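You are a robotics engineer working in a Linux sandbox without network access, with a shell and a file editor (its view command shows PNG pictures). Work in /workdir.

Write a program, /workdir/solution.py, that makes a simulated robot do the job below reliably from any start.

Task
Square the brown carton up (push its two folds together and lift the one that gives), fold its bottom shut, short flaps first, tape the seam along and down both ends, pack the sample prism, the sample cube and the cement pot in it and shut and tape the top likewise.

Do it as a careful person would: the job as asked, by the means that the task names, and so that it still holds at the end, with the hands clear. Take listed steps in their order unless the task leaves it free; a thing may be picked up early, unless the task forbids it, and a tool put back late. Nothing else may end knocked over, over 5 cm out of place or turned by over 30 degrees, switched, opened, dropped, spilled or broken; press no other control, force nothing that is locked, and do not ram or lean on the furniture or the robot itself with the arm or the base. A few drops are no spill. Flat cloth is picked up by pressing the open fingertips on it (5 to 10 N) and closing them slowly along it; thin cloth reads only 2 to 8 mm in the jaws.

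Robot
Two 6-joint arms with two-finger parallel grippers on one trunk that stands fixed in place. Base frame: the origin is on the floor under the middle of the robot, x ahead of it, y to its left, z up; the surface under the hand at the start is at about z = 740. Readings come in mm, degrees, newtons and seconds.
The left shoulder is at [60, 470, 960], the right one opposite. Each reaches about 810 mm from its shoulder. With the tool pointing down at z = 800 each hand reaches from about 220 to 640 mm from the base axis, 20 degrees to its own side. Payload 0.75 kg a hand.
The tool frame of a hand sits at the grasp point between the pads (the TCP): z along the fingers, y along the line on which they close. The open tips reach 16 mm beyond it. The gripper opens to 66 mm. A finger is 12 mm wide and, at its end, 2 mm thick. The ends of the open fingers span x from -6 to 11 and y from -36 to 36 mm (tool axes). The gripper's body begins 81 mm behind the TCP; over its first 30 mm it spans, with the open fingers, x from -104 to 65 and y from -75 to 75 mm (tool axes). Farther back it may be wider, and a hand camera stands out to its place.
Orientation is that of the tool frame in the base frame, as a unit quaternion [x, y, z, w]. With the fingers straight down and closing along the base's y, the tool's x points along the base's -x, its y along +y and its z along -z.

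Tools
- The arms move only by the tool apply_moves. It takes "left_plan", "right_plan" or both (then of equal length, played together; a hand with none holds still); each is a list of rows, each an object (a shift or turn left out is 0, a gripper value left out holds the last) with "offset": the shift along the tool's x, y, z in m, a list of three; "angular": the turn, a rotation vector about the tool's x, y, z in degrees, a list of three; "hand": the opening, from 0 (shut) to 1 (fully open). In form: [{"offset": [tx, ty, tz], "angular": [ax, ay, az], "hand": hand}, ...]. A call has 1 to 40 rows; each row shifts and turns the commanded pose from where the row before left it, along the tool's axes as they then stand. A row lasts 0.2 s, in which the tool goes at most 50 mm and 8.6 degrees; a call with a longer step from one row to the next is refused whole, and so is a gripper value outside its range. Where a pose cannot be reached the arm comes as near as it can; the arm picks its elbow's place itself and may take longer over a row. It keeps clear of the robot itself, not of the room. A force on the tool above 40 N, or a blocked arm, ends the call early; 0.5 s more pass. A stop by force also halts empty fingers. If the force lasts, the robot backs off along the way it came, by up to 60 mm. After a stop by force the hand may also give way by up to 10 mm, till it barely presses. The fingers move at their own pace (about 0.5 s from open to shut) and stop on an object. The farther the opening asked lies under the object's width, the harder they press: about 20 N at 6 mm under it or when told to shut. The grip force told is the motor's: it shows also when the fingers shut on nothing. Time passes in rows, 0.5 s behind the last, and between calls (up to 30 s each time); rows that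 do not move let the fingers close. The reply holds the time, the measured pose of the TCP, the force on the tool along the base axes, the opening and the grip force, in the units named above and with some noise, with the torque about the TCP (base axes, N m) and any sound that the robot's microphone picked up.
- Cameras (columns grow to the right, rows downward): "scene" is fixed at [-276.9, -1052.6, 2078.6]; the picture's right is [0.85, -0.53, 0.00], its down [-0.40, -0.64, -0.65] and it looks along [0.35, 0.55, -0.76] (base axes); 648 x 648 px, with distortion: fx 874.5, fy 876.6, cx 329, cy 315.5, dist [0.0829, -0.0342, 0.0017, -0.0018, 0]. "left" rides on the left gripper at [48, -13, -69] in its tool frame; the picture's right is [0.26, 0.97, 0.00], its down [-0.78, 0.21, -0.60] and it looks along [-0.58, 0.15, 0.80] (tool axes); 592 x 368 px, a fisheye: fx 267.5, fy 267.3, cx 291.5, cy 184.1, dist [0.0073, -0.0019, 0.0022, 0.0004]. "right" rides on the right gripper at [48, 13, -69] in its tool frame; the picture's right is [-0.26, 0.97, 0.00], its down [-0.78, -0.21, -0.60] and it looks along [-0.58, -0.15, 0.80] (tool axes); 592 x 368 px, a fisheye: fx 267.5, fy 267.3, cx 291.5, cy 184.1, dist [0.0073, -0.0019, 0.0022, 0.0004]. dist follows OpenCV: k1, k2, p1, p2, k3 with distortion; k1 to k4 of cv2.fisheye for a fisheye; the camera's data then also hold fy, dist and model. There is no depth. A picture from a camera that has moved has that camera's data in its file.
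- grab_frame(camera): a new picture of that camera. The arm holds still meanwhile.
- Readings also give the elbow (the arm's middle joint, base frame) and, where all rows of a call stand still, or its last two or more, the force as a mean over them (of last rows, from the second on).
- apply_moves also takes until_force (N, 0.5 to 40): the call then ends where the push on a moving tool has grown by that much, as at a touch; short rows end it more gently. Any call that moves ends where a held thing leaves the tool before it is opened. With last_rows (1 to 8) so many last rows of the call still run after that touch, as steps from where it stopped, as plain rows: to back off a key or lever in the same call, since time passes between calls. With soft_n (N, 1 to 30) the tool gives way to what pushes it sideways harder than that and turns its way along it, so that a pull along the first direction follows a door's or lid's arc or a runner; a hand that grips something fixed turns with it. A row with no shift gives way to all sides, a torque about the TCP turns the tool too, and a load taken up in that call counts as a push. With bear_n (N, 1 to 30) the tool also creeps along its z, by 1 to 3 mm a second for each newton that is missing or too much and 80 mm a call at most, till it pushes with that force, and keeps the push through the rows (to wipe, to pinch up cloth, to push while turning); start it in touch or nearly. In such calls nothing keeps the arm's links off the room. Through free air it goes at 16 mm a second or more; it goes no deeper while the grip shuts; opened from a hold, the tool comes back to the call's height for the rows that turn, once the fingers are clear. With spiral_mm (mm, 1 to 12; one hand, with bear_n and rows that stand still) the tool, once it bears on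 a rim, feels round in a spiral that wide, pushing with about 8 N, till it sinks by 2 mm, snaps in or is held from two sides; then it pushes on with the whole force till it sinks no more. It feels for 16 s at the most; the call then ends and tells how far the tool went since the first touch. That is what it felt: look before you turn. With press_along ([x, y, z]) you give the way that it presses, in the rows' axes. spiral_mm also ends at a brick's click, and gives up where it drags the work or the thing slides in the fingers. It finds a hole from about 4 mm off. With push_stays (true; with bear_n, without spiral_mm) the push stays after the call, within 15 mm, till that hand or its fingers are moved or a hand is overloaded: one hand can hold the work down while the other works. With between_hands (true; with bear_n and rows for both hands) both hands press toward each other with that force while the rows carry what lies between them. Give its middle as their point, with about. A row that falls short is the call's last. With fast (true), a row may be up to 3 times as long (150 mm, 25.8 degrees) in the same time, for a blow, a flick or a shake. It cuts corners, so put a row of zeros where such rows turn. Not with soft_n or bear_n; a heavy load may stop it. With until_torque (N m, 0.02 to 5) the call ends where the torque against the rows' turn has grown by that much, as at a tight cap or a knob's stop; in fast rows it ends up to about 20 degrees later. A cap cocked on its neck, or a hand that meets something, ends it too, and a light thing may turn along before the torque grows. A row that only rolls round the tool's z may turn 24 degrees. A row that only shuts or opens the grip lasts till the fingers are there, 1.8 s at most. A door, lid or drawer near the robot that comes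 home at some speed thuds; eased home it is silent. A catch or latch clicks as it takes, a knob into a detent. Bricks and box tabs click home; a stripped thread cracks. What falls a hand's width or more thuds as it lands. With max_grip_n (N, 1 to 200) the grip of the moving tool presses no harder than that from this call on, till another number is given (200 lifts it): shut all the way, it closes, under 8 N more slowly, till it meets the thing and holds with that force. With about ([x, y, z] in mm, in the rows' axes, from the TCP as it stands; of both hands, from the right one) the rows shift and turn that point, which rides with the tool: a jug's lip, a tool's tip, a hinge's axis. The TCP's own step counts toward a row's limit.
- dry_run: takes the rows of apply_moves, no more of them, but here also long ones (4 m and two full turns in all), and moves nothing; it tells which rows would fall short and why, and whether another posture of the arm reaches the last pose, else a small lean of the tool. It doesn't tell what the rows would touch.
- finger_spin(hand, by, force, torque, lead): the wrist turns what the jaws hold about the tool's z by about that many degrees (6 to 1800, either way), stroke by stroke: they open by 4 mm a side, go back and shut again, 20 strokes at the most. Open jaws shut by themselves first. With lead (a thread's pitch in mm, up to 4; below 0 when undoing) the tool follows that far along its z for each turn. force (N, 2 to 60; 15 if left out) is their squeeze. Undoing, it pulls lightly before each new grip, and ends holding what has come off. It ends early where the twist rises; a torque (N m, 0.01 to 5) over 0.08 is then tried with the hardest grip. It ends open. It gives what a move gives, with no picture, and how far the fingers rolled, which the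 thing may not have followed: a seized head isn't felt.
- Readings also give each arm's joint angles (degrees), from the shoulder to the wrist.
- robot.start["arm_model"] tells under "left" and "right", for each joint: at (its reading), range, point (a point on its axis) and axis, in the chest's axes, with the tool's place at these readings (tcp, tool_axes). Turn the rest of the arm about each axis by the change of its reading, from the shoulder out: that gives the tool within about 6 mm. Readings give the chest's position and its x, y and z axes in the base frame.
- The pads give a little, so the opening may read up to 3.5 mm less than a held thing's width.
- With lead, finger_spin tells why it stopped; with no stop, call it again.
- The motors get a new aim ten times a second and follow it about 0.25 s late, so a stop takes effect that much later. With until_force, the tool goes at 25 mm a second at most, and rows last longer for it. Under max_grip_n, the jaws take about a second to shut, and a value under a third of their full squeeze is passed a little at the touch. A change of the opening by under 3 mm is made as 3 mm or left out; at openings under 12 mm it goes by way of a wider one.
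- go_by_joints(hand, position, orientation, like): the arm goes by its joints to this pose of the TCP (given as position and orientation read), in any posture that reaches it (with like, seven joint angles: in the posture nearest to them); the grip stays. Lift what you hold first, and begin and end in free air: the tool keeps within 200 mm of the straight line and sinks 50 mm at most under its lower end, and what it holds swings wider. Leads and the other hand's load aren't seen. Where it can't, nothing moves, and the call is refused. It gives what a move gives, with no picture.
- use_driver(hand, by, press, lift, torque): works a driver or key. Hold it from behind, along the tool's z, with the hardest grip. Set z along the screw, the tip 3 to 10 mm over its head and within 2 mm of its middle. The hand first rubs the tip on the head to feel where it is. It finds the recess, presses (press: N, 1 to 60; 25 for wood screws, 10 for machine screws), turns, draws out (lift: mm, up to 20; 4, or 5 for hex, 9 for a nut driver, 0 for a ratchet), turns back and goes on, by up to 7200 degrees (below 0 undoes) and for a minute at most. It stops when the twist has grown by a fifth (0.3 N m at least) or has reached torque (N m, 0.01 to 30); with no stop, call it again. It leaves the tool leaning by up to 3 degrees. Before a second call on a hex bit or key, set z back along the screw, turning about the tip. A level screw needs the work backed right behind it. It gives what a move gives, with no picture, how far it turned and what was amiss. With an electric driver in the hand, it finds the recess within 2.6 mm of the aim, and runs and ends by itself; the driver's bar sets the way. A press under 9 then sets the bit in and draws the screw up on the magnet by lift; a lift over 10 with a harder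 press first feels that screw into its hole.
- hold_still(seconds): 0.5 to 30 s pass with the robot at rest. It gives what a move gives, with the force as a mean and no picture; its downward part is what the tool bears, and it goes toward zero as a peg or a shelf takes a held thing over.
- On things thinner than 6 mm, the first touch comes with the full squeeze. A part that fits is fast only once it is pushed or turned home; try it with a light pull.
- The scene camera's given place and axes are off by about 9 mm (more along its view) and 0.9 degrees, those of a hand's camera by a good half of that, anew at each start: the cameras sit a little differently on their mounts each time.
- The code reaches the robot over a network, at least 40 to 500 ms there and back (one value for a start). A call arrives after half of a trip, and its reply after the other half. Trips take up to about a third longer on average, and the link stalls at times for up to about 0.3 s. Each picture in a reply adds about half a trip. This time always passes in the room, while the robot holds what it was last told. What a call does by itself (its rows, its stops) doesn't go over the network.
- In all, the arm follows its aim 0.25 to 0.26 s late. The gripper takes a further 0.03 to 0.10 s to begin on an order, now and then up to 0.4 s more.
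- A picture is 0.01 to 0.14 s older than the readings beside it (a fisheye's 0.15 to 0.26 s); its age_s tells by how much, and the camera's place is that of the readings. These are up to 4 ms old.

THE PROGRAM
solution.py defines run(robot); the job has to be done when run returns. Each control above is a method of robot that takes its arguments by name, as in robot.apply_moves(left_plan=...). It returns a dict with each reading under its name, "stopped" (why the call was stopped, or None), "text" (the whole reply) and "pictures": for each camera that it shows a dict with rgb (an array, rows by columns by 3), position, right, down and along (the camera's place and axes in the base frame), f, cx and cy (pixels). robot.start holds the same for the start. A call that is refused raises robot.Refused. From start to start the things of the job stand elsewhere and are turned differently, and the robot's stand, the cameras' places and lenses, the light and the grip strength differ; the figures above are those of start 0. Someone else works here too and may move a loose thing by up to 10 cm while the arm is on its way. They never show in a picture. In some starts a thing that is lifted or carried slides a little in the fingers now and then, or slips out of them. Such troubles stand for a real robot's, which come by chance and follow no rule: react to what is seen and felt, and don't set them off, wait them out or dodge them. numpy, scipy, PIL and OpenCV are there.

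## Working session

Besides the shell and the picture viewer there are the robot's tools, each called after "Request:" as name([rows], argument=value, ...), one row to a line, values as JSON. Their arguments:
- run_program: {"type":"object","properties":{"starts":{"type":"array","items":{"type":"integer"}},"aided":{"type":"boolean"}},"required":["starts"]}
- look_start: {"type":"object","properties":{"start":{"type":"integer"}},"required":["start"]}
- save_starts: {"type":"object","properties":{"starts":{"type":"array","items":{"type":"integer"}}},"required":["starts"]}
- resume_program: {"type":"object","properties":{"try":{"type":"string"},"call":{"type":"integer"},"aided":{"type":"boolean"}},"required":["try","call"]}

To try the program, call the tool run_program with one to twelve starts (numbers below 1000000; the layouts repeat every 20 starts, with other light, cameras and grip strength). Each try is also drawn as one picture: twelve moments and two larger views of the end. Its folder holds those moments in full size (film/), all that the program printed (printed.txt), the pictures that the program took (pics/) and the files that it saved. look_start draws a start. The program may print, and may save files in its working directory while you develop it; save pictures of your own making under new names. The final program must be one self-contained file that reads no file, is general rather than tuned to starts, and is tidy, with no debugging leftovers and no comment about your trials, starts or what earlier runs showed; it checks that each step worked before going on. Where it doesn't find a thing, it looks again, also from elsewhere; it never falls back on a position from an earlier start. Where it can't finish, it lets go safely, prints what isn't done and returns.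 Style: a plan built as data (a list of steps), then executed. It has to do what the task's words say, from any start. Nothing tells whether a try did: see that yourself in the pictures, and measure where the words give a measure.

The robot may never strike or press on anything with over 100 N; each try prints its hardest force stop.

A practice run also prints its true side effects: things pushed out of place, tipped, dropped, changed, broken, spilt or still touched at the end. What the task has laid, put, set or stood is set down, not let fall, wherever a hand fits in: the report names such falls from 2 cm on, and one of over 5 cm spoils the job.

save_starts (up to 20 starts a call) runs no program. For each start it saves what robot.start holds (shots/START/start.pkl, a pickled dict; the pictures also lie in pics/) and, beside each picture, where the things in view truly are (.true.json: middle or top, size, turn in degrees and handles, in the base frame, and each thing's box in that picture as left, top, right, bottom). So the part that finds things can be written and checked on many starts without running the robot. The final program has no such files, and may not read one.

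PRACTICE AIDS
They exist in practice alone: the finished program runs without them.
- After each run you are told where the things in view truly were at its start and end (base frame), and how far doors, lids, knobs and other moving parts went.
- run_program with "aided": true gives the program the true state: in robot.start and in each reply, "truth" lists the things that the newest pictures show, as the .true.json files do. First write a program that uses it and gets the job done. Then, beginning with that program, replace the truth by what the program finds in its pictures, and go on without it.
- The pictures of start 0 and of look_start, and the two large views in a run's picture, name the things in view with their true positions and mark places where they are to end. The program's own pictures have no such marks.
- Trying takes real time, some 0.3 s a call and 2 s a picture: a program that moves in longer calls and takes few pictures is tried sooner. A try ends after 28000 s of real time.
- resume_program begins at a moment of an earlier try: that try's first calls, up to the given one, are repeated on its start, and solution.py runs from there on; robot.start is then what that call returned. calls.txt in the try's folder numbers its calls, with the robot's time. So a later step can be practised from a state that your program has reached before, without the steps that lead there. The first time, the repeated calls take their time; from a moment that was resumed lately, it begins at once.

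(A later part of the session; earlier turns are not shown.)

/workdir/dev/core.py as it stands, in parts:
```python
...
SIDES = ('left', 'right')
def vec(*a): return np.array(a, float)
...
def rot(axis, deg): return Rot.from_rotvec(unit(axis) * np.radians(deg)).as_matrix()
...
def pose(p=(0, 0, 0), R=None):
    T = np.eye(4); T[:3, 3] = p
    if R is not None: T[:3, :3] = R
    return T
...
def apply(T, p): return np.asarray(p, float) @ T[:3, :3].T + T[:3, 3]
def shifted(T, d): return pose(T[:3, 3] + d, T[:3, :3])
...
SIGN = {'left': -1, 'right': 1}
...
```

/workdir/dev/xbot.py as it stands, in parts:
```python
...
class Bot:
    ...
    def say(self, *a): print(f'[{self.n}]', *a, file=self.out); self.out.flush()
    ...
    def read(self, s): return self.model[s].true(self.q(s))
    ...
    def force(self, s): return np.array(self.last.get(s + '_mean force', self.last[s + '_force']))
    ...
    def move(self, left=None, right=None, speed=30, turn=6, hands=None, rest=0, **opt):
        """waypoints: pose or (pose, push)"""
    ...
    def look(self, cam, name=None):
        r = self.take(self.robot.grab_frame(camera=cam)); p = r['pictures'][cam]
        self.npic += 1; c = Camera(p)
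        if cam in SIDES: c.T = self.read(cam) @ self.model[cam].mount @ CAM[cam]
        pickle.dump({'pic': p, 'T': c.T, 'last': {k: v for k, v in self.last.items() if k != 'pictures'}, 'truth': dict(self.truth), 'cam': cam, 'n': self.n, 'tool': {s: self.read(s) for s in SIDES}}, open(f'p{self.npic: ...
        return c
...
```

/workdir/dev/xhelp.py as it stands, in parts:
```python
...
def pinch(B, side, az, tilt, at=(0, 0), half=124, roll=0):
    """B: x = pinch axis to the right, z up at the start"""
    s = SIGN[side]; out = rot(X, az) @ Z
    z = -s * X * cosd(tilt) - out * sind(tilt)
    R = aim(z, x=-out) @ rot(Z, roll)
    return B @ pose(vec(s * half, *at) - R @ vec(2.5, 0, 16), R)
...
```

```bash
cd /workdir; dev/lg | cut -c1-150; python3 dev/show.py 55 c4 x0.7
```

```text
[226] [[  -0.2    1.     0.   321.6]
 [  -1.    -0.2    0.  -133.1]
 [   0.     0.     1.   881.5]
 [   0.     0.     0.     1. ]]
[230] 0  carton 237 -117 881 yaw -100.0 tilt 90 walls 87.9  bot LRFB 92 93 90 90 top 1? 0 1 0
[230]       l [343.1 -11.1 864.6] F[-1.9  3.   2.6] r [ 297.7 -257.   862. ] F[-1.4 -1.1  1.4]
[231] 10  carton 238 -119 882 yaw -98.0 tilt 90 walls 87.9  bot LRFB 92 93 90 90 top 1? 0 0 0
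[231]       l [340.8 -12.8 864.1] F[-0.4 13.8  1.3] r [ 303.1 -257.5  862.1] F[ -1.4 -11.1   1.7]
[232] 0  carton 239 -120 902 yaw -98.0 tilt 90 walls 87.9  bot LRFB 92 93 90 90 top 1? 0 0 0
[232]       l [341.3 -12.5 884.4] F[ 3.8  7.4 -4.6] r [ 304.2 -257.2  884. ] F[ 1.5 -9.4 -4.6]
[233] 0.1  carton 240 -116 945 yaw -97.0 tilt 108 walls 87.9  bot LRFB 92 93 90 90 top 1? 0 0 0
[233]       l [332.4  -6.9 900.9] F[ 5.6  7.8 -3.7] r [ 298.3 -252.1  900.6] F[  0.5 -11.1  -4.8]
[234] 0.25  carton 253 -111 978 yaw -97.0 tilt 128 walls 87.9  bot LRFB 92 93 90 90 top 1? 0 0 0
[234]       l [324.3   1.6 911.7] F[ 3.6  7.2 -3. ] r [ 292.7 -243.9  909.5] F[  1.7 -10.6  -5.1]
[235] 0.4  carton 283 -106 1005 yaw -97.0 tilt 155 walls 87.9  bot LRFB 91 92 90 90 top 1? 0 0 0
[235]       l [320.7  10.9 921.4] F[ 4.2  6.5 -2. ] r [ 287.2 -234.5  916.7] F[ 0.6 -9.2 -4.7]
[236] 0.55  carton 315 -103 1006 yaw -97.0 tilt 175 walls 87.9  bot LRFB 91 91 90 90 top 1? 0 0 0
[236]       l [318.3  18.9 919.2] F[ 3.2  7.4 -2.9] r [ 288.7 -227.2  916.7] F[ -3.8 -10.6  -0.7]
[238] 0.7  carton 331 -96 987 yaw -100.0 tilt 179 walls 87.9  bot LRFB 91? 91? 90 90? top 1? 0 0 0
[238]       l [320.2  27.  902.4] F[ 2.6  9.  -1.6] r [ 294.  -220.4  899.8] F[ -3.  -11.3   1.4]
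[239] 0.85  carton 353 -88 953 yaw -99.0 tilt 173 walls 87.9  bot LRFB 91? 91? 90 90? top 1? 0 0 1
[239]       l [323.8  35.3 873.4] F[-1.6 11.6  1.7] r [ 304.8 -213.8  874.4] F[ -1.  -10.6   1.5]
[240] 1  carton 361 -83 925 yaw -99.0 tilt 172 walls 87.9  bot LRFB 91? 91? 90 90? top 1? 0 0 1
[240]       l [327.6  40.4 844.9] F[-2.2 11.6  3.4] r [ 312.9 -207.1  843.3] F[ -3.  -11.3   1.5]
[241] 1  carton 351 -83 915 yaw -99.0 tilt 180 walls 87.9  bot LRFB 91? 91? 90 90? top 1? 0 0 1
[241]       l [328.1  40.4 828.9] F[-2.8 15.   7.5] r [ 313.  -206.6  826.7] F[ -2.6 -15.9   7.4]
[242] 1  carton 352 -84 915 yaw -99.0 tilt 180 walls 87.9  bot LRFB 91? 91? 90 90? top 1? 0 0 1
[242]       l [330.8  40.  822.1] F[-3.4 14.4 10.3] r [ 313.7 -206.9  820.5] F[ -2.1 -11.5  11.9]
[244]   carton 349 -84 915 yaw -99.0 tilt 180 walls 87.9  bot LRFB 91? 91? 90 90? top 1? 0 0 1
[246]   carton 349 -84 915 yaw -99.0 tilt 180 walls 87.9  bot LRFB 91? 91? 90 90? top 1? 0 0 1
```

View /workdir/tmp/s.png

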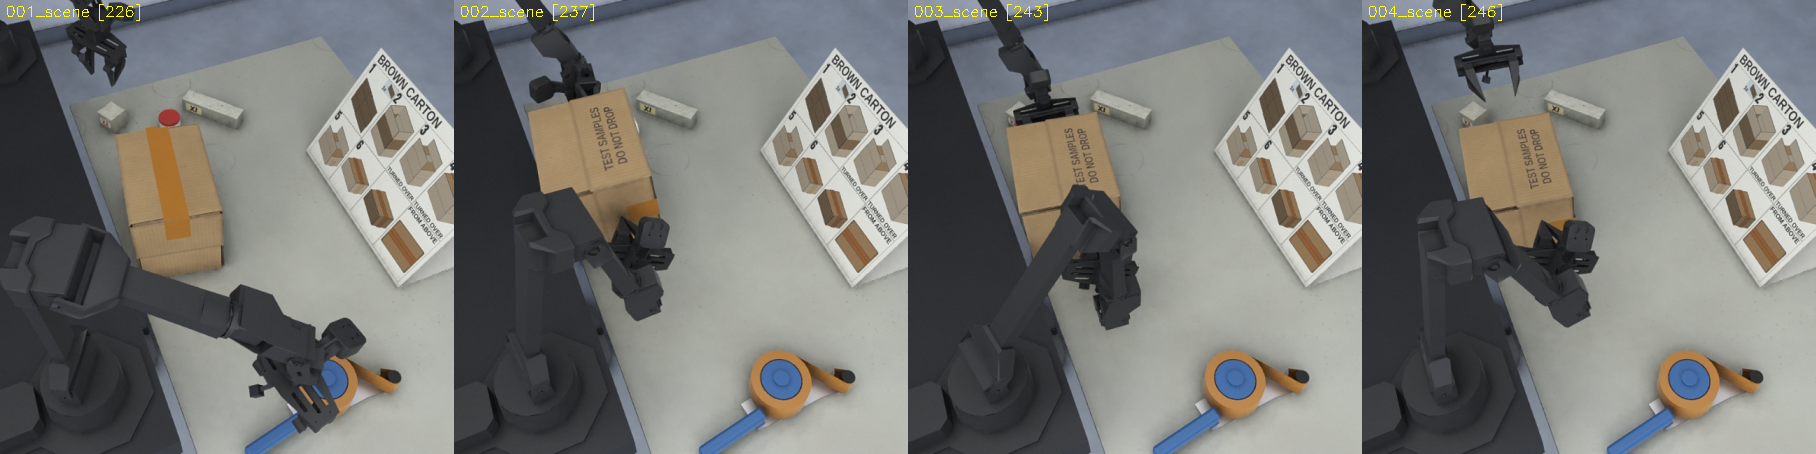

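```bash
cd /workdir; cat > dev/x38.py <<'E'
START = 14
def main(b):
    B0 = pose((323, -134, 881.5), rot(Z, -98)); a = B0[:3, 0]; n = B0[:3, 1]; f = 10
    for az, tilt, roll, moves in ((0, 25, 25, (-20*n, 20*n, 20*Z)), (90, 25, 90, (20*Z, -20*n, 20*n)), (-90, 18, -70, (20*Z, -20*n, 20*n))):
        H = lambda s, d=0: pinch(B0, s, az, tilt, (0, 0), 124 + d, roll * SIGN[s])
        for d in moves:
            b.move(**{s: H(s, 22) for s in SIDES}, rest=1, speed=8, hands={s: 0 for s in SIDES})
            b.move(**{s: (H(s), -SIGN[s]*f*a) for s in SIDES}, rest=2, speed=4); c0 = vec(*b.truth['brown carton']['centre']); p0 = [apply(b.read(s), (2.5, 0, 16)) for s in SIDES]
            if az == 0 and d[2]: b.look('left')
            b.move(**{s: (shifted(H(s), d), -SIGN[s]*f*a) for s in SIDES}, rest=2, speed=4)
            if az == 0 and d[2]: b.look('left')
            p = [apply(b.read(s), (2.5, 0, 16)) for s in SIDES]
            b.say((az, tilt), 'tips', p[0] - p0[0], p[1] - p0[1], 'box', b.truth['brown carton']['centre'] - c0, b.truth['brown carton']['tilt'], *[f"F{b.force(s)}" for s in SIDES])
            b.move(**{s: (H(s), -SIGN[s]*f*a) for s in SIDES}, rest=2, speed=8)
E
dev/go x38.py 51 229
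```

```text
runs/051_start14 call 229
Traceback (most recent call last):
  File "<string>", line 275, in run
  File "<string>", line 367, in main
  File "<string>", line 224, in move
  File "<string>", line 175, in solve
RuntimeError: right cannot reach [ 297.1 -285.8  885.8] z [ 0.5  0.9 -0.1] q [   6.4   23.   160.6  116.9   84.5 -176.9]
```

```bash
cd /workdir; ls; ls dev
```

```text
dev
pics
runs
shots
solution.py
start0
tmp
cal1.py
cal2.py
cal3.py
cal4.py
calib.py
core.py
dry.py
dump.py
geo.py
go
lg
mk.py
rect.py
show.py
stiff.py
truth14.pkl
vis0.py
x0.py
x1.py
x10.py
x11.py
x12.py
x13.py
x14.py
x15.py
x16.py
x17.py
x18.py
x19.py
x2.py
x20.py
x21.py
x22.py
x23.py
x24.py
x25.py
x26.py
x27.py
x28.py
x29.py
x3.py
x30.py
x31.py
x32.py
x33.py
x34.py
x35.py
x36.py
x37.py
x38.py
x4.py
x5.py
x6.py
x7.py
x8.py
x9.py
xbot.py
xhelp.py
```

```bash
cd /workdir; cat dev/core.py; cat dev/xbot.py; cat dev/xhelp.py
```

```text
import numpy as np, pickle, time, os, json, cv2
from scipy.spatial.transform import Rotation as Rot
from scipy.optimize import least_squares
np.set_printoptions(precision=1, suppress=True, linewidth=200)
X, Y, Z = np.eye(3)
TABLE = 740.0
SIDES = ('left', 'right')
def vec(*a): return np.array(a, float)
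def unit(v):
    v = np.asarray(v, float); return v / np.linalg.norm(v)
def rot(axis, deg): return Rot.from_rotvec(unit(axis) * np.radians(deg)).as_matrix()
def rotvec(R): return np.degrees(Rot.from_matrix(R[:3, :3]).as_rotvec())
def from_rotvec(v): return Rot.from_rotvec(np.radians(v)).as_matrix()
def pose(p=(0, 0, 0), R=None):
    T = np.eye(4); T[:3, 3] = p
    if R is not None: T[:3, :3] = R
    return T
def inv(T): return pose(-T[:3, :3].T @ T[:3, 3], T[:3, :3].T)
def apply(T, p): return np.asarray(p, float) @ T[:3, :3].T + T[:3, 3]
def shifted(T, d): return pose(T[:3, 3] + d, T[:3, :3])
def turned(T, axis, deg, about=None):
    R = rot(axis, deg); c = T[:3, 3] if about is None else np.asarray(about, float)
    return pose(c + R @ (T[:3, 3] - c), R @ T[:3, :3])
def aim(z, x=None, y=None):
    z = unit(z)
    if y is None: y = unit(np.cross(z, x))
    else: y = unit(np.asarray(y, float) - z * np.dot(y, z))
    return np.column_stack([np.cross(y, z), y, z])
def blend(A, B, t):
    return pose(A[:3, 3] + t * (B[:3, 3] - A[:3, 3]), A[:3, :3] @ from_rotvec(t * rotvec(A[:3, :3].T @ B[:3, :3])))
def gap(A, B): return np.linalg.norm(A[:3, 3] - B[:3, 3]), np.linalg.norm(rotvec(A[:3, :3].T @ B[:3, :3]))
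def sind(a): return np.sin(np.radians(a))
def cosd(a): return np.cos(np.radians(a))
def heading(a): return vec(cosd(a), sind(a), 0)

UPPER, BEND, FORE, HAND = 305.9, 11.25, 300.0, 199.7
LIMITS = np.array([[-175, 175], [-104, 70], [2, 178], [-175, 175], [-105, 126], [-175, 175]], float)
SIGN = {'left': -1, 'right': 1}
def shoulder(side): return vec(60, -470 * SIGN[side], 960)
def chain(side, q):
    s = SIGN[side]
    R0 = rot(Z, s * q[0]); p0 = shoulder(side)
    elbow = p0 + R0 @ rot(Y, q[1] + BEND) @ Z * UPPER
    R2 = R0 @ rot(Y, q[1] + q[2])
    wrist = elbow + R2 @ Z * FORE
    R3 = R2 @ rot(Z, s * q[3]); R4 = R3 @ rot(Y, q[4]); R5 = R4 @ rot(Z, s * q[5])
    axes = [s * Z, R0 @ Y, R0 @ Y, s * R2 @ Z, R3 @ Y, s * R4 @ Z]
    return pose(wrist + R5 @ Z * HAND, R5), [p0, p0, elbow, wrist, wrist, wrist], axes
def fk(side, q): return chain(side, q)[0]
def ik(side, T):
    s = SIGN[side]
    w = T[:3, 3] - HAND * T[:3, 2] - shoulder(side)
    d = np.linalg.norm(w)
    if d > UPPER + FORE - 1 or d < 20: return []
    a = np.degrees(np.arctan2(w[1], w[0]))
    el = np.degrees(np.arctan2(np.hypot(w[0], w[1]), w[2]))
    up = el - np.degrees(np.arccos((UPPER**2 + d * d - FORE**2) / (2 * UPPER * d)))
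    fo = el + np.degrees(np.arccos((FORE**2 + d * d - UPPER**2) / (2 * FORE * d)))
    M = (rot(Z, a) @ rot(Y, fo)).T @ T[:3, :3]
    out = []
    for k in (1, -1):
        q4 = k * np.degrees(np.arccos(np.clip(M[2, 2], -1, 1)))
        q3 = np.degrees(np.arctan2(k * M[1, 2], k * M[0, 2]))
        q5 = np.degrees(np.arctan2(k * M[2, 1], -k * M[2, 0]))
        out.append(vec(s * a, up - BEND, fo - up + BEND, s * q3, q4, s * q5))
    return out
def margin(q): return float(np.min(np.minimum(q - LIMITS[:, 0], LIMITS[:, 1] - q)))

class Camera:
    def __init__(self, pic):
        self.rgb = pic.get('rgb')
        R = np.column_stack([pic['right'], pic['down'], pic['along']]).astype(float)
        self.T = pose(pic['position'], Rot.from_matrix(R).as_matrix())
        self.f = vec(pic['f'], pic.get('fy', pic['f'])); self.c = vec(pic['cx'], pic['cy'])
        self.dist = np.asarray(pic.get('dist', np.zeros(5)), float); self.fisheye = pic.get('model') == 'fisheye'
    def lens(self, P):
        k = self.dist
        if self.fisheye:
            r = np.maximum(np.hypot(P[..., 0], P[..., 1]), 1e-9); t = np.arctan2(r, P[..., 2]); t2 = t * t
            g = t * (1 + t2 * (k[0] + t2 * (k[1] + t2 * (k[2] + t2 * k[3])))) / r
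            return P[..., :2] * g[..., None] * self.f + self.c
        z = np.maximum(P[..., 2], 1e-6); x, y = P[..., 0] / z, P[..., 1] / z
        r2 = np.minimum(x * x + y * y, 1.2); g = 1 + r2 * (k[0] + r2 * (k[1] + r2 * k[4]))
        return np.stack([x * g + 2 * k[2] * x * y + k[3] * (r2 + 2 * x * x), y * g + k[2] * (r2 + 2 * y * y) + 2 * k[3] * x * y], -1) * self.f + self.c
    def project(self, P, T=None): return self.lens(apply(inv(self.T if T is None else T), P))
    def local_rays(self, uv):
        uv = np.asarray(uv, float).reshape(-1, 2); m = (uv - self.c) / self.f; k = self.dist
        if self.fisheye:
            r = np.maximum(np.linalg.norm(m, axis=1), 1e-9); t = r.copy()
            for _ in range(6):
                t2 = t * t; t = r / (1 + t2 * (k[0] + t2 * (k[1] + t2 * (k[2] + t2 * k[3]))))
            return np.column_stack([m * (np.sin(t) / r)[:, None], np.cos(t)])
        P = np.column_stack([m, np.ones(len(m))])
        for _ in range(8): P[:, :2] -= (self.lens(P) - uv) / self.f
        return P / np.linalg.norm(P, axis=1, keepdims=True)
    def rays(self, uv): return self.local_rays(uv) @ self.T[:3, :3].T
    def on_plane(self, uv, z):
        d = self.rays(uv); o = self.T[:3, 3]
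        return o + d * ((z - o[2]) / d[:, 2])[:, None]

def spin(axis, deg):
    a = np.radians(deg); c, s = np.cos(a), np.sin(a); i, j = (axis + 1) % 3, (axis + 2) % 3
    R = np.zeros(np.shape(a) + (3, 3)); R[..., axis, axis] = 1
    R[..., i, i] = c; R[..., j, j] = c; R[..., i, j] = -s; R[..., j, i] = s
    return R
def fk(side, q):
    q = np.asarray(q, float); s = SIGN[side]
    R0 = spin(2, s * q[..., 0]); R2 = R0 @ spin(1, q[..., 1] + q[..., 2])
    R = R2 @ spin(2, s * q[..., 3]) @ spin(1, q[..., 4]) @ spin(2, s * q[..., 5])
    T = np.zeros(q.shape[:-1] + (4, 4)); T[..., 3, 3] = 1; T[..., :3, :3] = R
    T[..., :3, 3] = shoulder(side) + UPPER * (R0 @ spin(1, q[..., 1] + BEND))[..., 2] + FORE * R2[..., 2] + HAND * R[..., 2]
    return T
def small(x): return pose(x[:3], from_rotvec(x[3:6]))
class Model:
    """x: joint offsets 0:6, base 6:12, camera mount 12:18"""
    def __init__(self, side, x=None):
        self.side = side; self.x = np.zeros(18) if x is None else np.array(x, float)
        S = pose(shoulder(side)); self.base = S @ small(self.x[6:12]) @ inv(S); self.mount = small(self.x[12:18])
    def true(self, q): return self.base @ fk(self.side, q + self.x[:6])
    def joints(self, T, near):
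        qs = [q - self.x[:6] for q in ik(self.side, inv(self.base) @ T)]
        if not qs: return None
        qs = [q + 360 * np.round((near - q) / 360) for q in qs]
        return min(qs, key=lambda q: np.abs(q - near).sum())
STIFF = np.radians([60.0, 240.0, 200.0, 60.0, 125.0, 22.0])
def jacobian(side, q):
    T, pts, axes = chain(side, q)
    return np.array([np.r_[np.cross(a, T[:3, 3] - p) / 1000, a] for p, a in zip(pts, axes)]).T
def weight_torque(side, q):
    T, pts, axes = chain(side, q)
    ms = [(0.75, (pts[2] + pts[3]) / 2, 2), (0.77, apply(T, (-10, 0, -112)), 5)]
    return np.array([sum(m * 9.81e-3 * np.dot(np.cross(c - pts[j], -Z), axes[j]) for m, c, k in ms if k >= j) for j in range(6)])
SAG = vec(0, 0.18, 0.11, 0.68, 0.26, 2.0)
AT = {s: np.zeros(3) for s in SIDES}; LOAD = {s: (0, np.zeros(3)) for s in SIDES}
def lever(side, q, at):
    T, pts, axes = chain(side, q)
    return np.cross(axes, apply(T, at) - np.array(pts)) / 1000
def lead(side, q, F=None, way=None):
    W = weight_torque(side, q); tau = np.zeros(6) if F is None else lever(side, q, AT[side]) @ F
    tau = tau + lever(side, q, LOAD[side][1]) @ Z * LOAD[side][0]
    d = tau / STIFF - W * SAG
    if way is not None: d += way * (vec(.12, .12, .15, .13, .14, .18) + vec(0, .097, .056, 0, .25, 0) * np.abs(W - tau))
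    return d
import re
class Bot:
    def __init__(self, robot, state=None):
        self.robot = robot; self.last = robot.start; self.n = 0; self.log = []; self.npic = 0
        self.model = {s: Model(s, CALIB[START][s]) for s in SIDES}
        self.qa = {s: self.q(s) for s in SIDES}; self.qc = {s: self.q(s) + lead(s, self.q(s)) for s in SIDES}; self.push = {s: np.zeros(3) for s in SIDES}
        self.truth = {}; self.mem = {}
        if state:
            self.qc, self.qa, self.push = state['qc'], state['qa'], state['push']; self.n = state['n']; self.truth = state['truth']; self.mem = state['mem']
        self.out = open('log.txt', 'w')
        self.take(robot.start, 0)
    def say(self, *a): print(f'[{self.n}]', *a, file=self.out); self.out.flush()
    def take(self, r, dn=1):
        self.n += dn
        if 'left_position' in r: self.last = r
        if 'truth' in r:
            for t in r['truth']: self.truth[t['name'].replace('brown carton ', '')] = dict(t, time=self.n)
        self.log.append({'n': self.n, 'qc': dict(self.qc), 'qa': dict(self.qa), 'push': dict(self.push), 'truth': dict(self.truth), 'mem': dict(self.mem), 'r': {k: v for k, v in r.items() if k not in ('pictures', 'truth')}})
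        extra = {k: v for k, v in r.items() if k not in ('text', 'truth', 'pictures', 'clock', 'taken', 'arm_model') and not k.startswith(('left_', 'right_', 'chest')) and 'allow a turn' not in k and k != 'stops so far' and v is not None}
        extra = {k: str(v)[:110] for k, v in extra.items() if not k.startswith('stopped in')}
        if extra: self.say('  !', extra)
        return r
    def save(self): pickle.dump(self.log, open('log.pkl', 'wb'))
    def q(self, s): return np.delete(np.array(self.last[s + '_joint angles']), 2)
    def read(self, s): return self.model[s].true(self.q(s))
    def cmd(self, s): return self.model[s].true(self.qa[s])
    def force(self, s): return np.array(self.last.get(s + '_mean force', self.last[s + '_force']))
    def width(self, s): return self.last[s + '_width']
    def solve(self, s, T, near=None):
        q = self.model[s].joints(T, self.qa[s] if near is None else near)
        if q is None or margin(q) < 0.5: raise RuntimeError(f'{s} cannot reach {T[:3,3]} z {T[:3,2]} q {q}')
        return q
    def play(self, Q, hands=None, F=None, **opt):
        """Q: aimed joints per row; F: push per row"""
        n = max(len(p) for p in Q.values())
        for i in range(0, n, 40):
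            plans = {}; hist = {}
            for s, p in Q.items():
                rows = []; A = fk(s, self.qc[s]); hist[s] = [(self.qa[s], self.qc[s], self.push[s])]
                for j in range(i, min(n, i + 40)):
                    self.qa[s] = p[min(j, len(p) - 1)]
                    if F and s in F: self.push[s] = F[s][min(j, len(F[s]) - 1)]
                    qd = self.qa[s] + lead(s, self.qa[s], self.push[s]); w, q0 = self.mem.get('way' + s, (np.zeros(6), qd))
                    w = np.clip(w + np.clip((qd - q0) / .3, -.7, .7), -1, 1); self.mem['way' + s] = (w, qd)
                    self.qc[s] = self.qa[s] + lead(s, self.qa[s], self.push[s], .85 * w); B = fk(s, self.qc[s]); D = inv(A) @ B; A = B
                    row = {'offset': (D[:3, 3] / 1000).tolist(), 'angular': rotvec(D).tolist()}
                    if hands and s in hands: row['hand'] = float(hands[s])
                    rows.append(row); hist[s].append((self.qa[s], self.qc[s], self.push[s]))
                plans[s + '_plan'] = rows
            r = self.robot.apply_moves(**plans, **opt)
            short = any('out of reach' in k for k in r)
            if r['stopped'] or short or any(k in opt for k in ('soft_n', 'bear_n')):
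                self.last = r
                m = re.search(r'row (\d+)', r['stopped'] or '')
                for s in Q:
                    if m and f'({s} hand)' not in r['stopped'] and 'bear_n' not in opt:
                        self.qa[s], self.qc[s], self.push[s] = hist[s][int(m.group(1))]
                    elif m and "row's line" in r['stopped']:
                        k = int(m.group(1)); h0, h1 = hist[s][k - 1], hist[s][k]
                        a, c = fk(s, h0[1])[:3, 3], fk(s, h1[1])[:3, 3]; d = c - a
                        t = np.dot(np.array(r[s + '_position']) - a, d) / (d @ d) if d @ d > 1e-4 else 1
                        t = min(t, 1)
                        self.qa[s], self.qc[s], self.push[s] = [x + t * (y - x) for x, y in zip(h0, h1)]
                    else:
                        self.qc[s] = self.q(s); self.qa[s] = self.qc[s] - lead(s, self.qc[s]); self.push[s] = np.zeros(3)
            self.take(r)
            if r['stopped'] or short: return r
        return r
    def move(self, left=None, right=None, speed=30, turn=6, hands=None, rest=0, **opt):
        """waypoints: pose or (pose, push)"""
        tg = {s: (T if isinstance(T, list) else [T]) for s, T in (('left', left), ('right', right)) if T is not None}
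        tg = {s: [(w[0], np.array(w[1], float)) if isinstance(w, tuple) else (w, np.zeros(3)) for w in v] for s, v in tg.items()}
        m = max(len(v) for v in tg.values()); Q = {s: [self.qa[s]] for s in tg}; F = {s: [] for s in tg}; cur = {s: (self.cmd(s), self.push[s]) for s in tg}
        for k in range(m):
            nx = {s: v[min(k, len(v) - 1)] for s, v in tg.items()}
            n = max(1, *[int(np.ceil(max((gap(cur[s][0], nx[s][0])[0] + np.linalg.norm(cur[s][1] - nx[s][1])) / speed, gap(cur[s][0], nx[s][0])[1] / turn) - 1e-6)) for s in tg])
            for s in tg:
                for i in range(n):
                    t = (i + 1) / n
                    q = self.solve(s, blend(cur[s][0], nx[s][0], t), Q[s][-1])
                    if np.abs(q - Q[s][-1]).max() > 30: raise RuntimeError(f'{s} jump {Q[s][-1]} {q}')
                    Q[s].append(q); F[s].append(cur[s][1] + t * (nx[s][1] - cur[s][1]))
            cur = nx
        return self.play({s: v[1:] + [v[-1]] * rest for s, v in Q.items()}, hands, F, **opt)
    def glide(self, left=None, right=None, speed=36, turn=7, **opt):
        tg = {s: np.array(q, float) for s, q in (('left', left), ('right', right)) if q is not None}
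        tg = {s: q if q.ndim == 1 else self.solve(s, q, vec(*self.qa[s][:3], 0, 60, 0)) for s, q in tg.items()}
        n = 1
        while True:
            Q = {s: np.linspace(self.qa[s], tg[s], n + 1) for s in tg}
            g = np.array([gap(a, c) for s in tg for a, c in zip(fk(s, Q[s]), fk(s, Q[s])[1:])])
            if g[:, 0].max() <= speed and g[:, 1].max() <= turn and max(np.abs(tg[s] - self.qa[s]).max() for s in tg) / n <= 10: break
            n += 1
        return self.play({s: list(p[1:]) + [p[-1]] for s, p in Q.items()}, F={s: [np.zeros(3)] for s in tg}, **opt)
    def grip(self, s, opening, **opt): return self.play({s: [self.qa[s]] * 3}, {s: opening}, **opt)
    def joints(self, s, q):
        q = np.array(q, float)
        if q.ndim == 2: q = self.solve(s, q)
        self.qa[s] = q; self.qc[s] = q + lead(s, q); self.push[s] = np.zeros(3); T = fk(s, self.qc[s])
        return self.take(self.robot.go_by_joints(hand=s, position=T[:3, 3].tolist(), orientation=Rot.from_matrix(T[:3, :3]).as_quat().tolist(), like=np.insert(self.qc[s], 2, 0).tolist()))
    def wait(self, t): return self.take(self.robot.hold_still(seconds=t))
    def look(self, cam, name=None):
        r = self.take(self.robot.grab_frame(camera=cam)); p = r['pictures'][cam]
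        self.npic += 1; c = Camera(p)
        if cam in SIDES: c.T = self.read(cam) @ self.model[cam].mount @ CAM[cam]
        pickle.dump({'pic': p, 'T': c.T, 'last': {k: v for k, v in self.last.items() if k != 'pictures'}, 'truth': dict(self.truth), 'cam': cam, 'n': self.n, 'tool': {s: self.read(s) for s in SIDES}}, open(f'p{self.npic:03d}_{name or cam}.pkl', 'wb'))
        return c
    def status(self, tag='', sides=SIDES):
        o = [tag]
        for s in sides:
            o.append(f"{s[0].upper()} p{np.round(self.read(s)[:3,3]).astype(int)} e{self.read(s)[:3,3]-self.cmd(s)[:3,3]} F{self.force(s)} w{self.width(s):.0f}")
        self.say(*o)
    def wall(self):
        t = self.truth
        k = max(('right wall', 'left wall', 'back wall'), key=lambda k: t[k]['time'] if k in t else -1)
        return (180 - t[k]['now'] if k == 'back wall' else t[k]['now']), t[k]['time'] == self.n
    def carton(self, tag=''):
        t = self.truth; g = lambda n: (str(int(t[n]['now'])) + ('' if t[n]['time'] == self.n else '?')) if n in t else '-'
        c = t.get('brown carton', {}); w, live = self.wall()
        self.say(tag, '' if c.get('time') == self.n else 'OLD', 'carton', *[int(x) for x in c.get('centre')], 'yaw', c.get('yaw'), 'tilt', c.get('tilt'), 'walls', round(w, 1), '' if live else '?', 'bot LRFB', *[g(k + ' bottom flap') for k in ('left', 'right', 'front', 'back')], 'top', *[g(k + ' top flap') for k in ('left', 'right', 'front', 'back')])
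    def servo(self, s, T, F=np.zeros(3), axes=(0, 1, 2), n=3):
        A = T.copy()
        for i in range(n):
            self.move(**{s: (A, F)}, rest=1, speed=10)
            e = self.read(s)[:3, 3] - T[:3, 3]; e = np.array([e[k] if k in axes else 0 for k in range(3)])
            if np.linalg.norm(e) < .7: break
            A = shifted(A, -e)
        return A[:3, 3] - T[:3, 3]
def run(robot):
    b = Bot(robot, globals().get('STATE'))
    try: main(b)
    except Exception:
        import traceback; b.say(traceback.format_exc()); print(traceback.format_exc()[-600:])
    b.save()
CAM = {s: pose((48, 12.7*SIGN[s], -70), aim((-0.577, -0.1535*SIGN[s], 0.802), x=(-0.257*SIGN[s], 0.966, 0))) for s in SIDES}
PARK = vec(0, -20, 90, 0, 100, 0)
BODY = np.array([(x, y, z) for x in (-104, 65) for y in (-75, 75) for z in (-81, -130)] + [(0, 36, 16), (0, -36, 16), (-120, 0, -130)], float)
def tip(p, h, el, roll=0, at=(0, 0, 16)):
    """tool pointing along heading h (vector), el degrees down; its point `at` at p"""
    z = unit(h) * cosd(el) - Z * sind(el)
    R = aim(z, y=np.cross(Z, h)) @ rot(Z, roll)
    return pose(np.asarray(p, float) - R @ vec(*at), R)
def view(b, s, target, frm, near=None, up=15, floor=70):
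    """tool pose whose camera at frm looks at target; best roll for the joints"""
    z = unit(np.asarray(target, float) - frm); best = None
    for r in range(0, 360, 15):
        R = aim(z, x=np.cross(z, Z) if abs(z[2]) < .99 else X); R = np.column_stack([R[:, 0], R[:, 1], z]) @ rot(Z, r) @ rot(X, -up)
        T = pose(frm, R) @ inv(b.model[s].mount @ CAM[s]); low = apply(T, BODY)[:, 2].min()
        for q in ik(s, inv(b.model[s].base) @ T):
            q = q - b.model[s].x[:6]
            if margin(q) < 5 or low < TABLE + floor: continue
            c = np.abs(q - (b.qa[s] if near is None else near)) @ vec(1, 1, 1, 1, 1, .5) - T[2, 3] * 0.5
            if best is None or c < best[0]: best = (c, q)
    if best is None: raise RuntimeError(f'no view {frm}')
    return best[1]
ROLLER = vec(141, -52, 29)
def gunpose(p, d, gamma):
    r = -unit(d); gz = np.cross(r, Z); gx = cosd(gamma) * r + sind(gamma) * Z
    R = np.column_stack([gx, np.cross(gz, gx), gz])
    return pose(np.asarray(p, float) - R @ ROLLER, R)
def gunsay(b, tag=''):
    g = b.truth.get('blue tape gun'); G = b.read('right') @ b.mem['hold']
    b.say(tag, 'gun', {k: v for k, v in g.items() if k in ('centre', 'yaw', 'tilt', 'handles', 'time')}, 'model', apply(G, (0, 0, 29)), apply(G, (-93, -17, 29)))
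def truehold(b):
    """gun in the right tool, from the truth; gy is taken along the closing axis"""
    if globals().get('DRY'):
        if b.read('right')[2, 3] > 1000 and abs(b.mem['hold'][2, 0]) < .9: b.mem['hold'] = pose((27, 17, 88), aim(-X, x=Z))
        return
    g = b.truth['blue tape gun']; T = b.read('right'); c = apply(inv(T), g['centre']); h = apply(inv(T), g['handles'][0])
    gy = Y * np.sign(b.mem['hold'][1, 1]); d = c - h; gx = unit(d - gy * (d @ gy))
    R = np.column_stack([gx, gy, np.cross(gx, gy)]) @ rot(Z, np.degrees(np.arcsin(d @ gy / 94.5) - np.arcsin(17 / 94.5)))
    b.mem['hold'] = pose(c - R @ vec(0, 0, 29), R)
    b.say('hold: handle at', h, 'pivot', round(np.degrees(np.arctan2(gx[0], gx[2])), 1), 'in plane', round(np.degrees(np.arcsin(d @ gy / 94.5) - np.arcsin(17 / 94.5)), 1), 'roller', apply(T @ b.mem['hold'], ROLLER), 'F', b.force('right'), '' if g['time'] == b.n else 'OLD')
def boxtruth(b, up):
    """box frame from the truth: x along the long walls (to the right wall), z to the top flaps"""
    t = b.truth; P = lambda k: np.array(t[k]['centre'], float)
    return {k: (t[k]['centre'], t[k]['time'] == b.n) for k in t if 'wall' in k or k == 'brown carton'}
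def pinch(B, side, az, tilt, at=(0, 0), half=124, roll=0):
    """B: x = pinch axis to the right, z up at the start"""
    s = SIGN[side]; out = rot(X, az) @ Z
    z = -s * X * cosd(tilt) - out * sind(tilt)
    R = aim(z, x=-out) @ rot(Z, roll)
    return B @ pose(vec(s * half, *at) - R @ vec(2.5, 0, 16), R)
def config(b, s, T, k):
    q = ik(s, inv(b.model[s].base) @ T)[k] - b.model[s].x[:6]
    return q
def compliance(s, q):
    J = jacobian(s, q)[:3]
    return 1000 * J @ np.diag(np.radians(1) / STIFF) @ J.T
def track(b, path, ts, gain=.7, tol=7, fmax=14, F0=None, tries=4, show=True):
    """path(t) -> {side: pose}; the push is integrated from the error"""
    F = {s: b.push[s].copy() for s in path(ts[0])}
    for t in ts:
        g = path(t)
        for k in range(tries):
            r = b.move(**{s: (g[s], F[s]) for s in g}, speed=10, rest=0)
            e = {s: b.read(s)[:3, 3] - g[s][:3, 3] for s in g}
            if show: b.say(t, *[f'{s[0].upper()} e{e[s]} F{F[s]}' for s in g]); b.carton()
            for s in g:
                F[s] = F[s] - gain * np.linalg.solve(compliance(s, b.qa[s]) + .5 * np.eye(3), e[s])
                F[s] *= min(1, fmax / np.linalg.norm(F[s]))
            if max(np.linalg.norm(v) for v in e.values()) < tol: break
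    return F
def gunkit(b, c, a):
    truehold(b); H = b.mem['hold']
    AT['right'] = apply(H, ROLLER); LOAD['right'] = (4, apply(H, (15, -5, 22)))
    def W(al, z, g, n=0):
        while True:
            T = gunpose(c + al*a + z*Z + n * np.cross(Z, a), a, g) @ inv(H)
            if np.linalg.norm(T[:3, 3] - HAND * T[:3, 2] - apply(b.model['right'].base, shoulder('right'))) < 598: return T
            g += 1
    def st(tag):
        say = b.say; b.say = lambda *x: None; truehold(b); b.say = say
        G = b.read('right') @ b.mem['hold']; p = apply(G, ROLLER) - c; t = b.truth['brown carton']; D = rotvec(inv(H) @ b.mem['hold'])
        b.say(tag, 'roller', vec(p @ a, p @ np.cross(Z, a), p[2]), 'gamma', round(np.degrees(np.arctan2(G[2, 0], -G[:3, 0] @ a))), 'slip', D, 'F', b.force('right'), 'box', [int(x) for x in t['centre']], t['yaw'], [int(b.truth[k + ' bottom flap']['now']) for k in ('front', 'back')])
    return W, st
```

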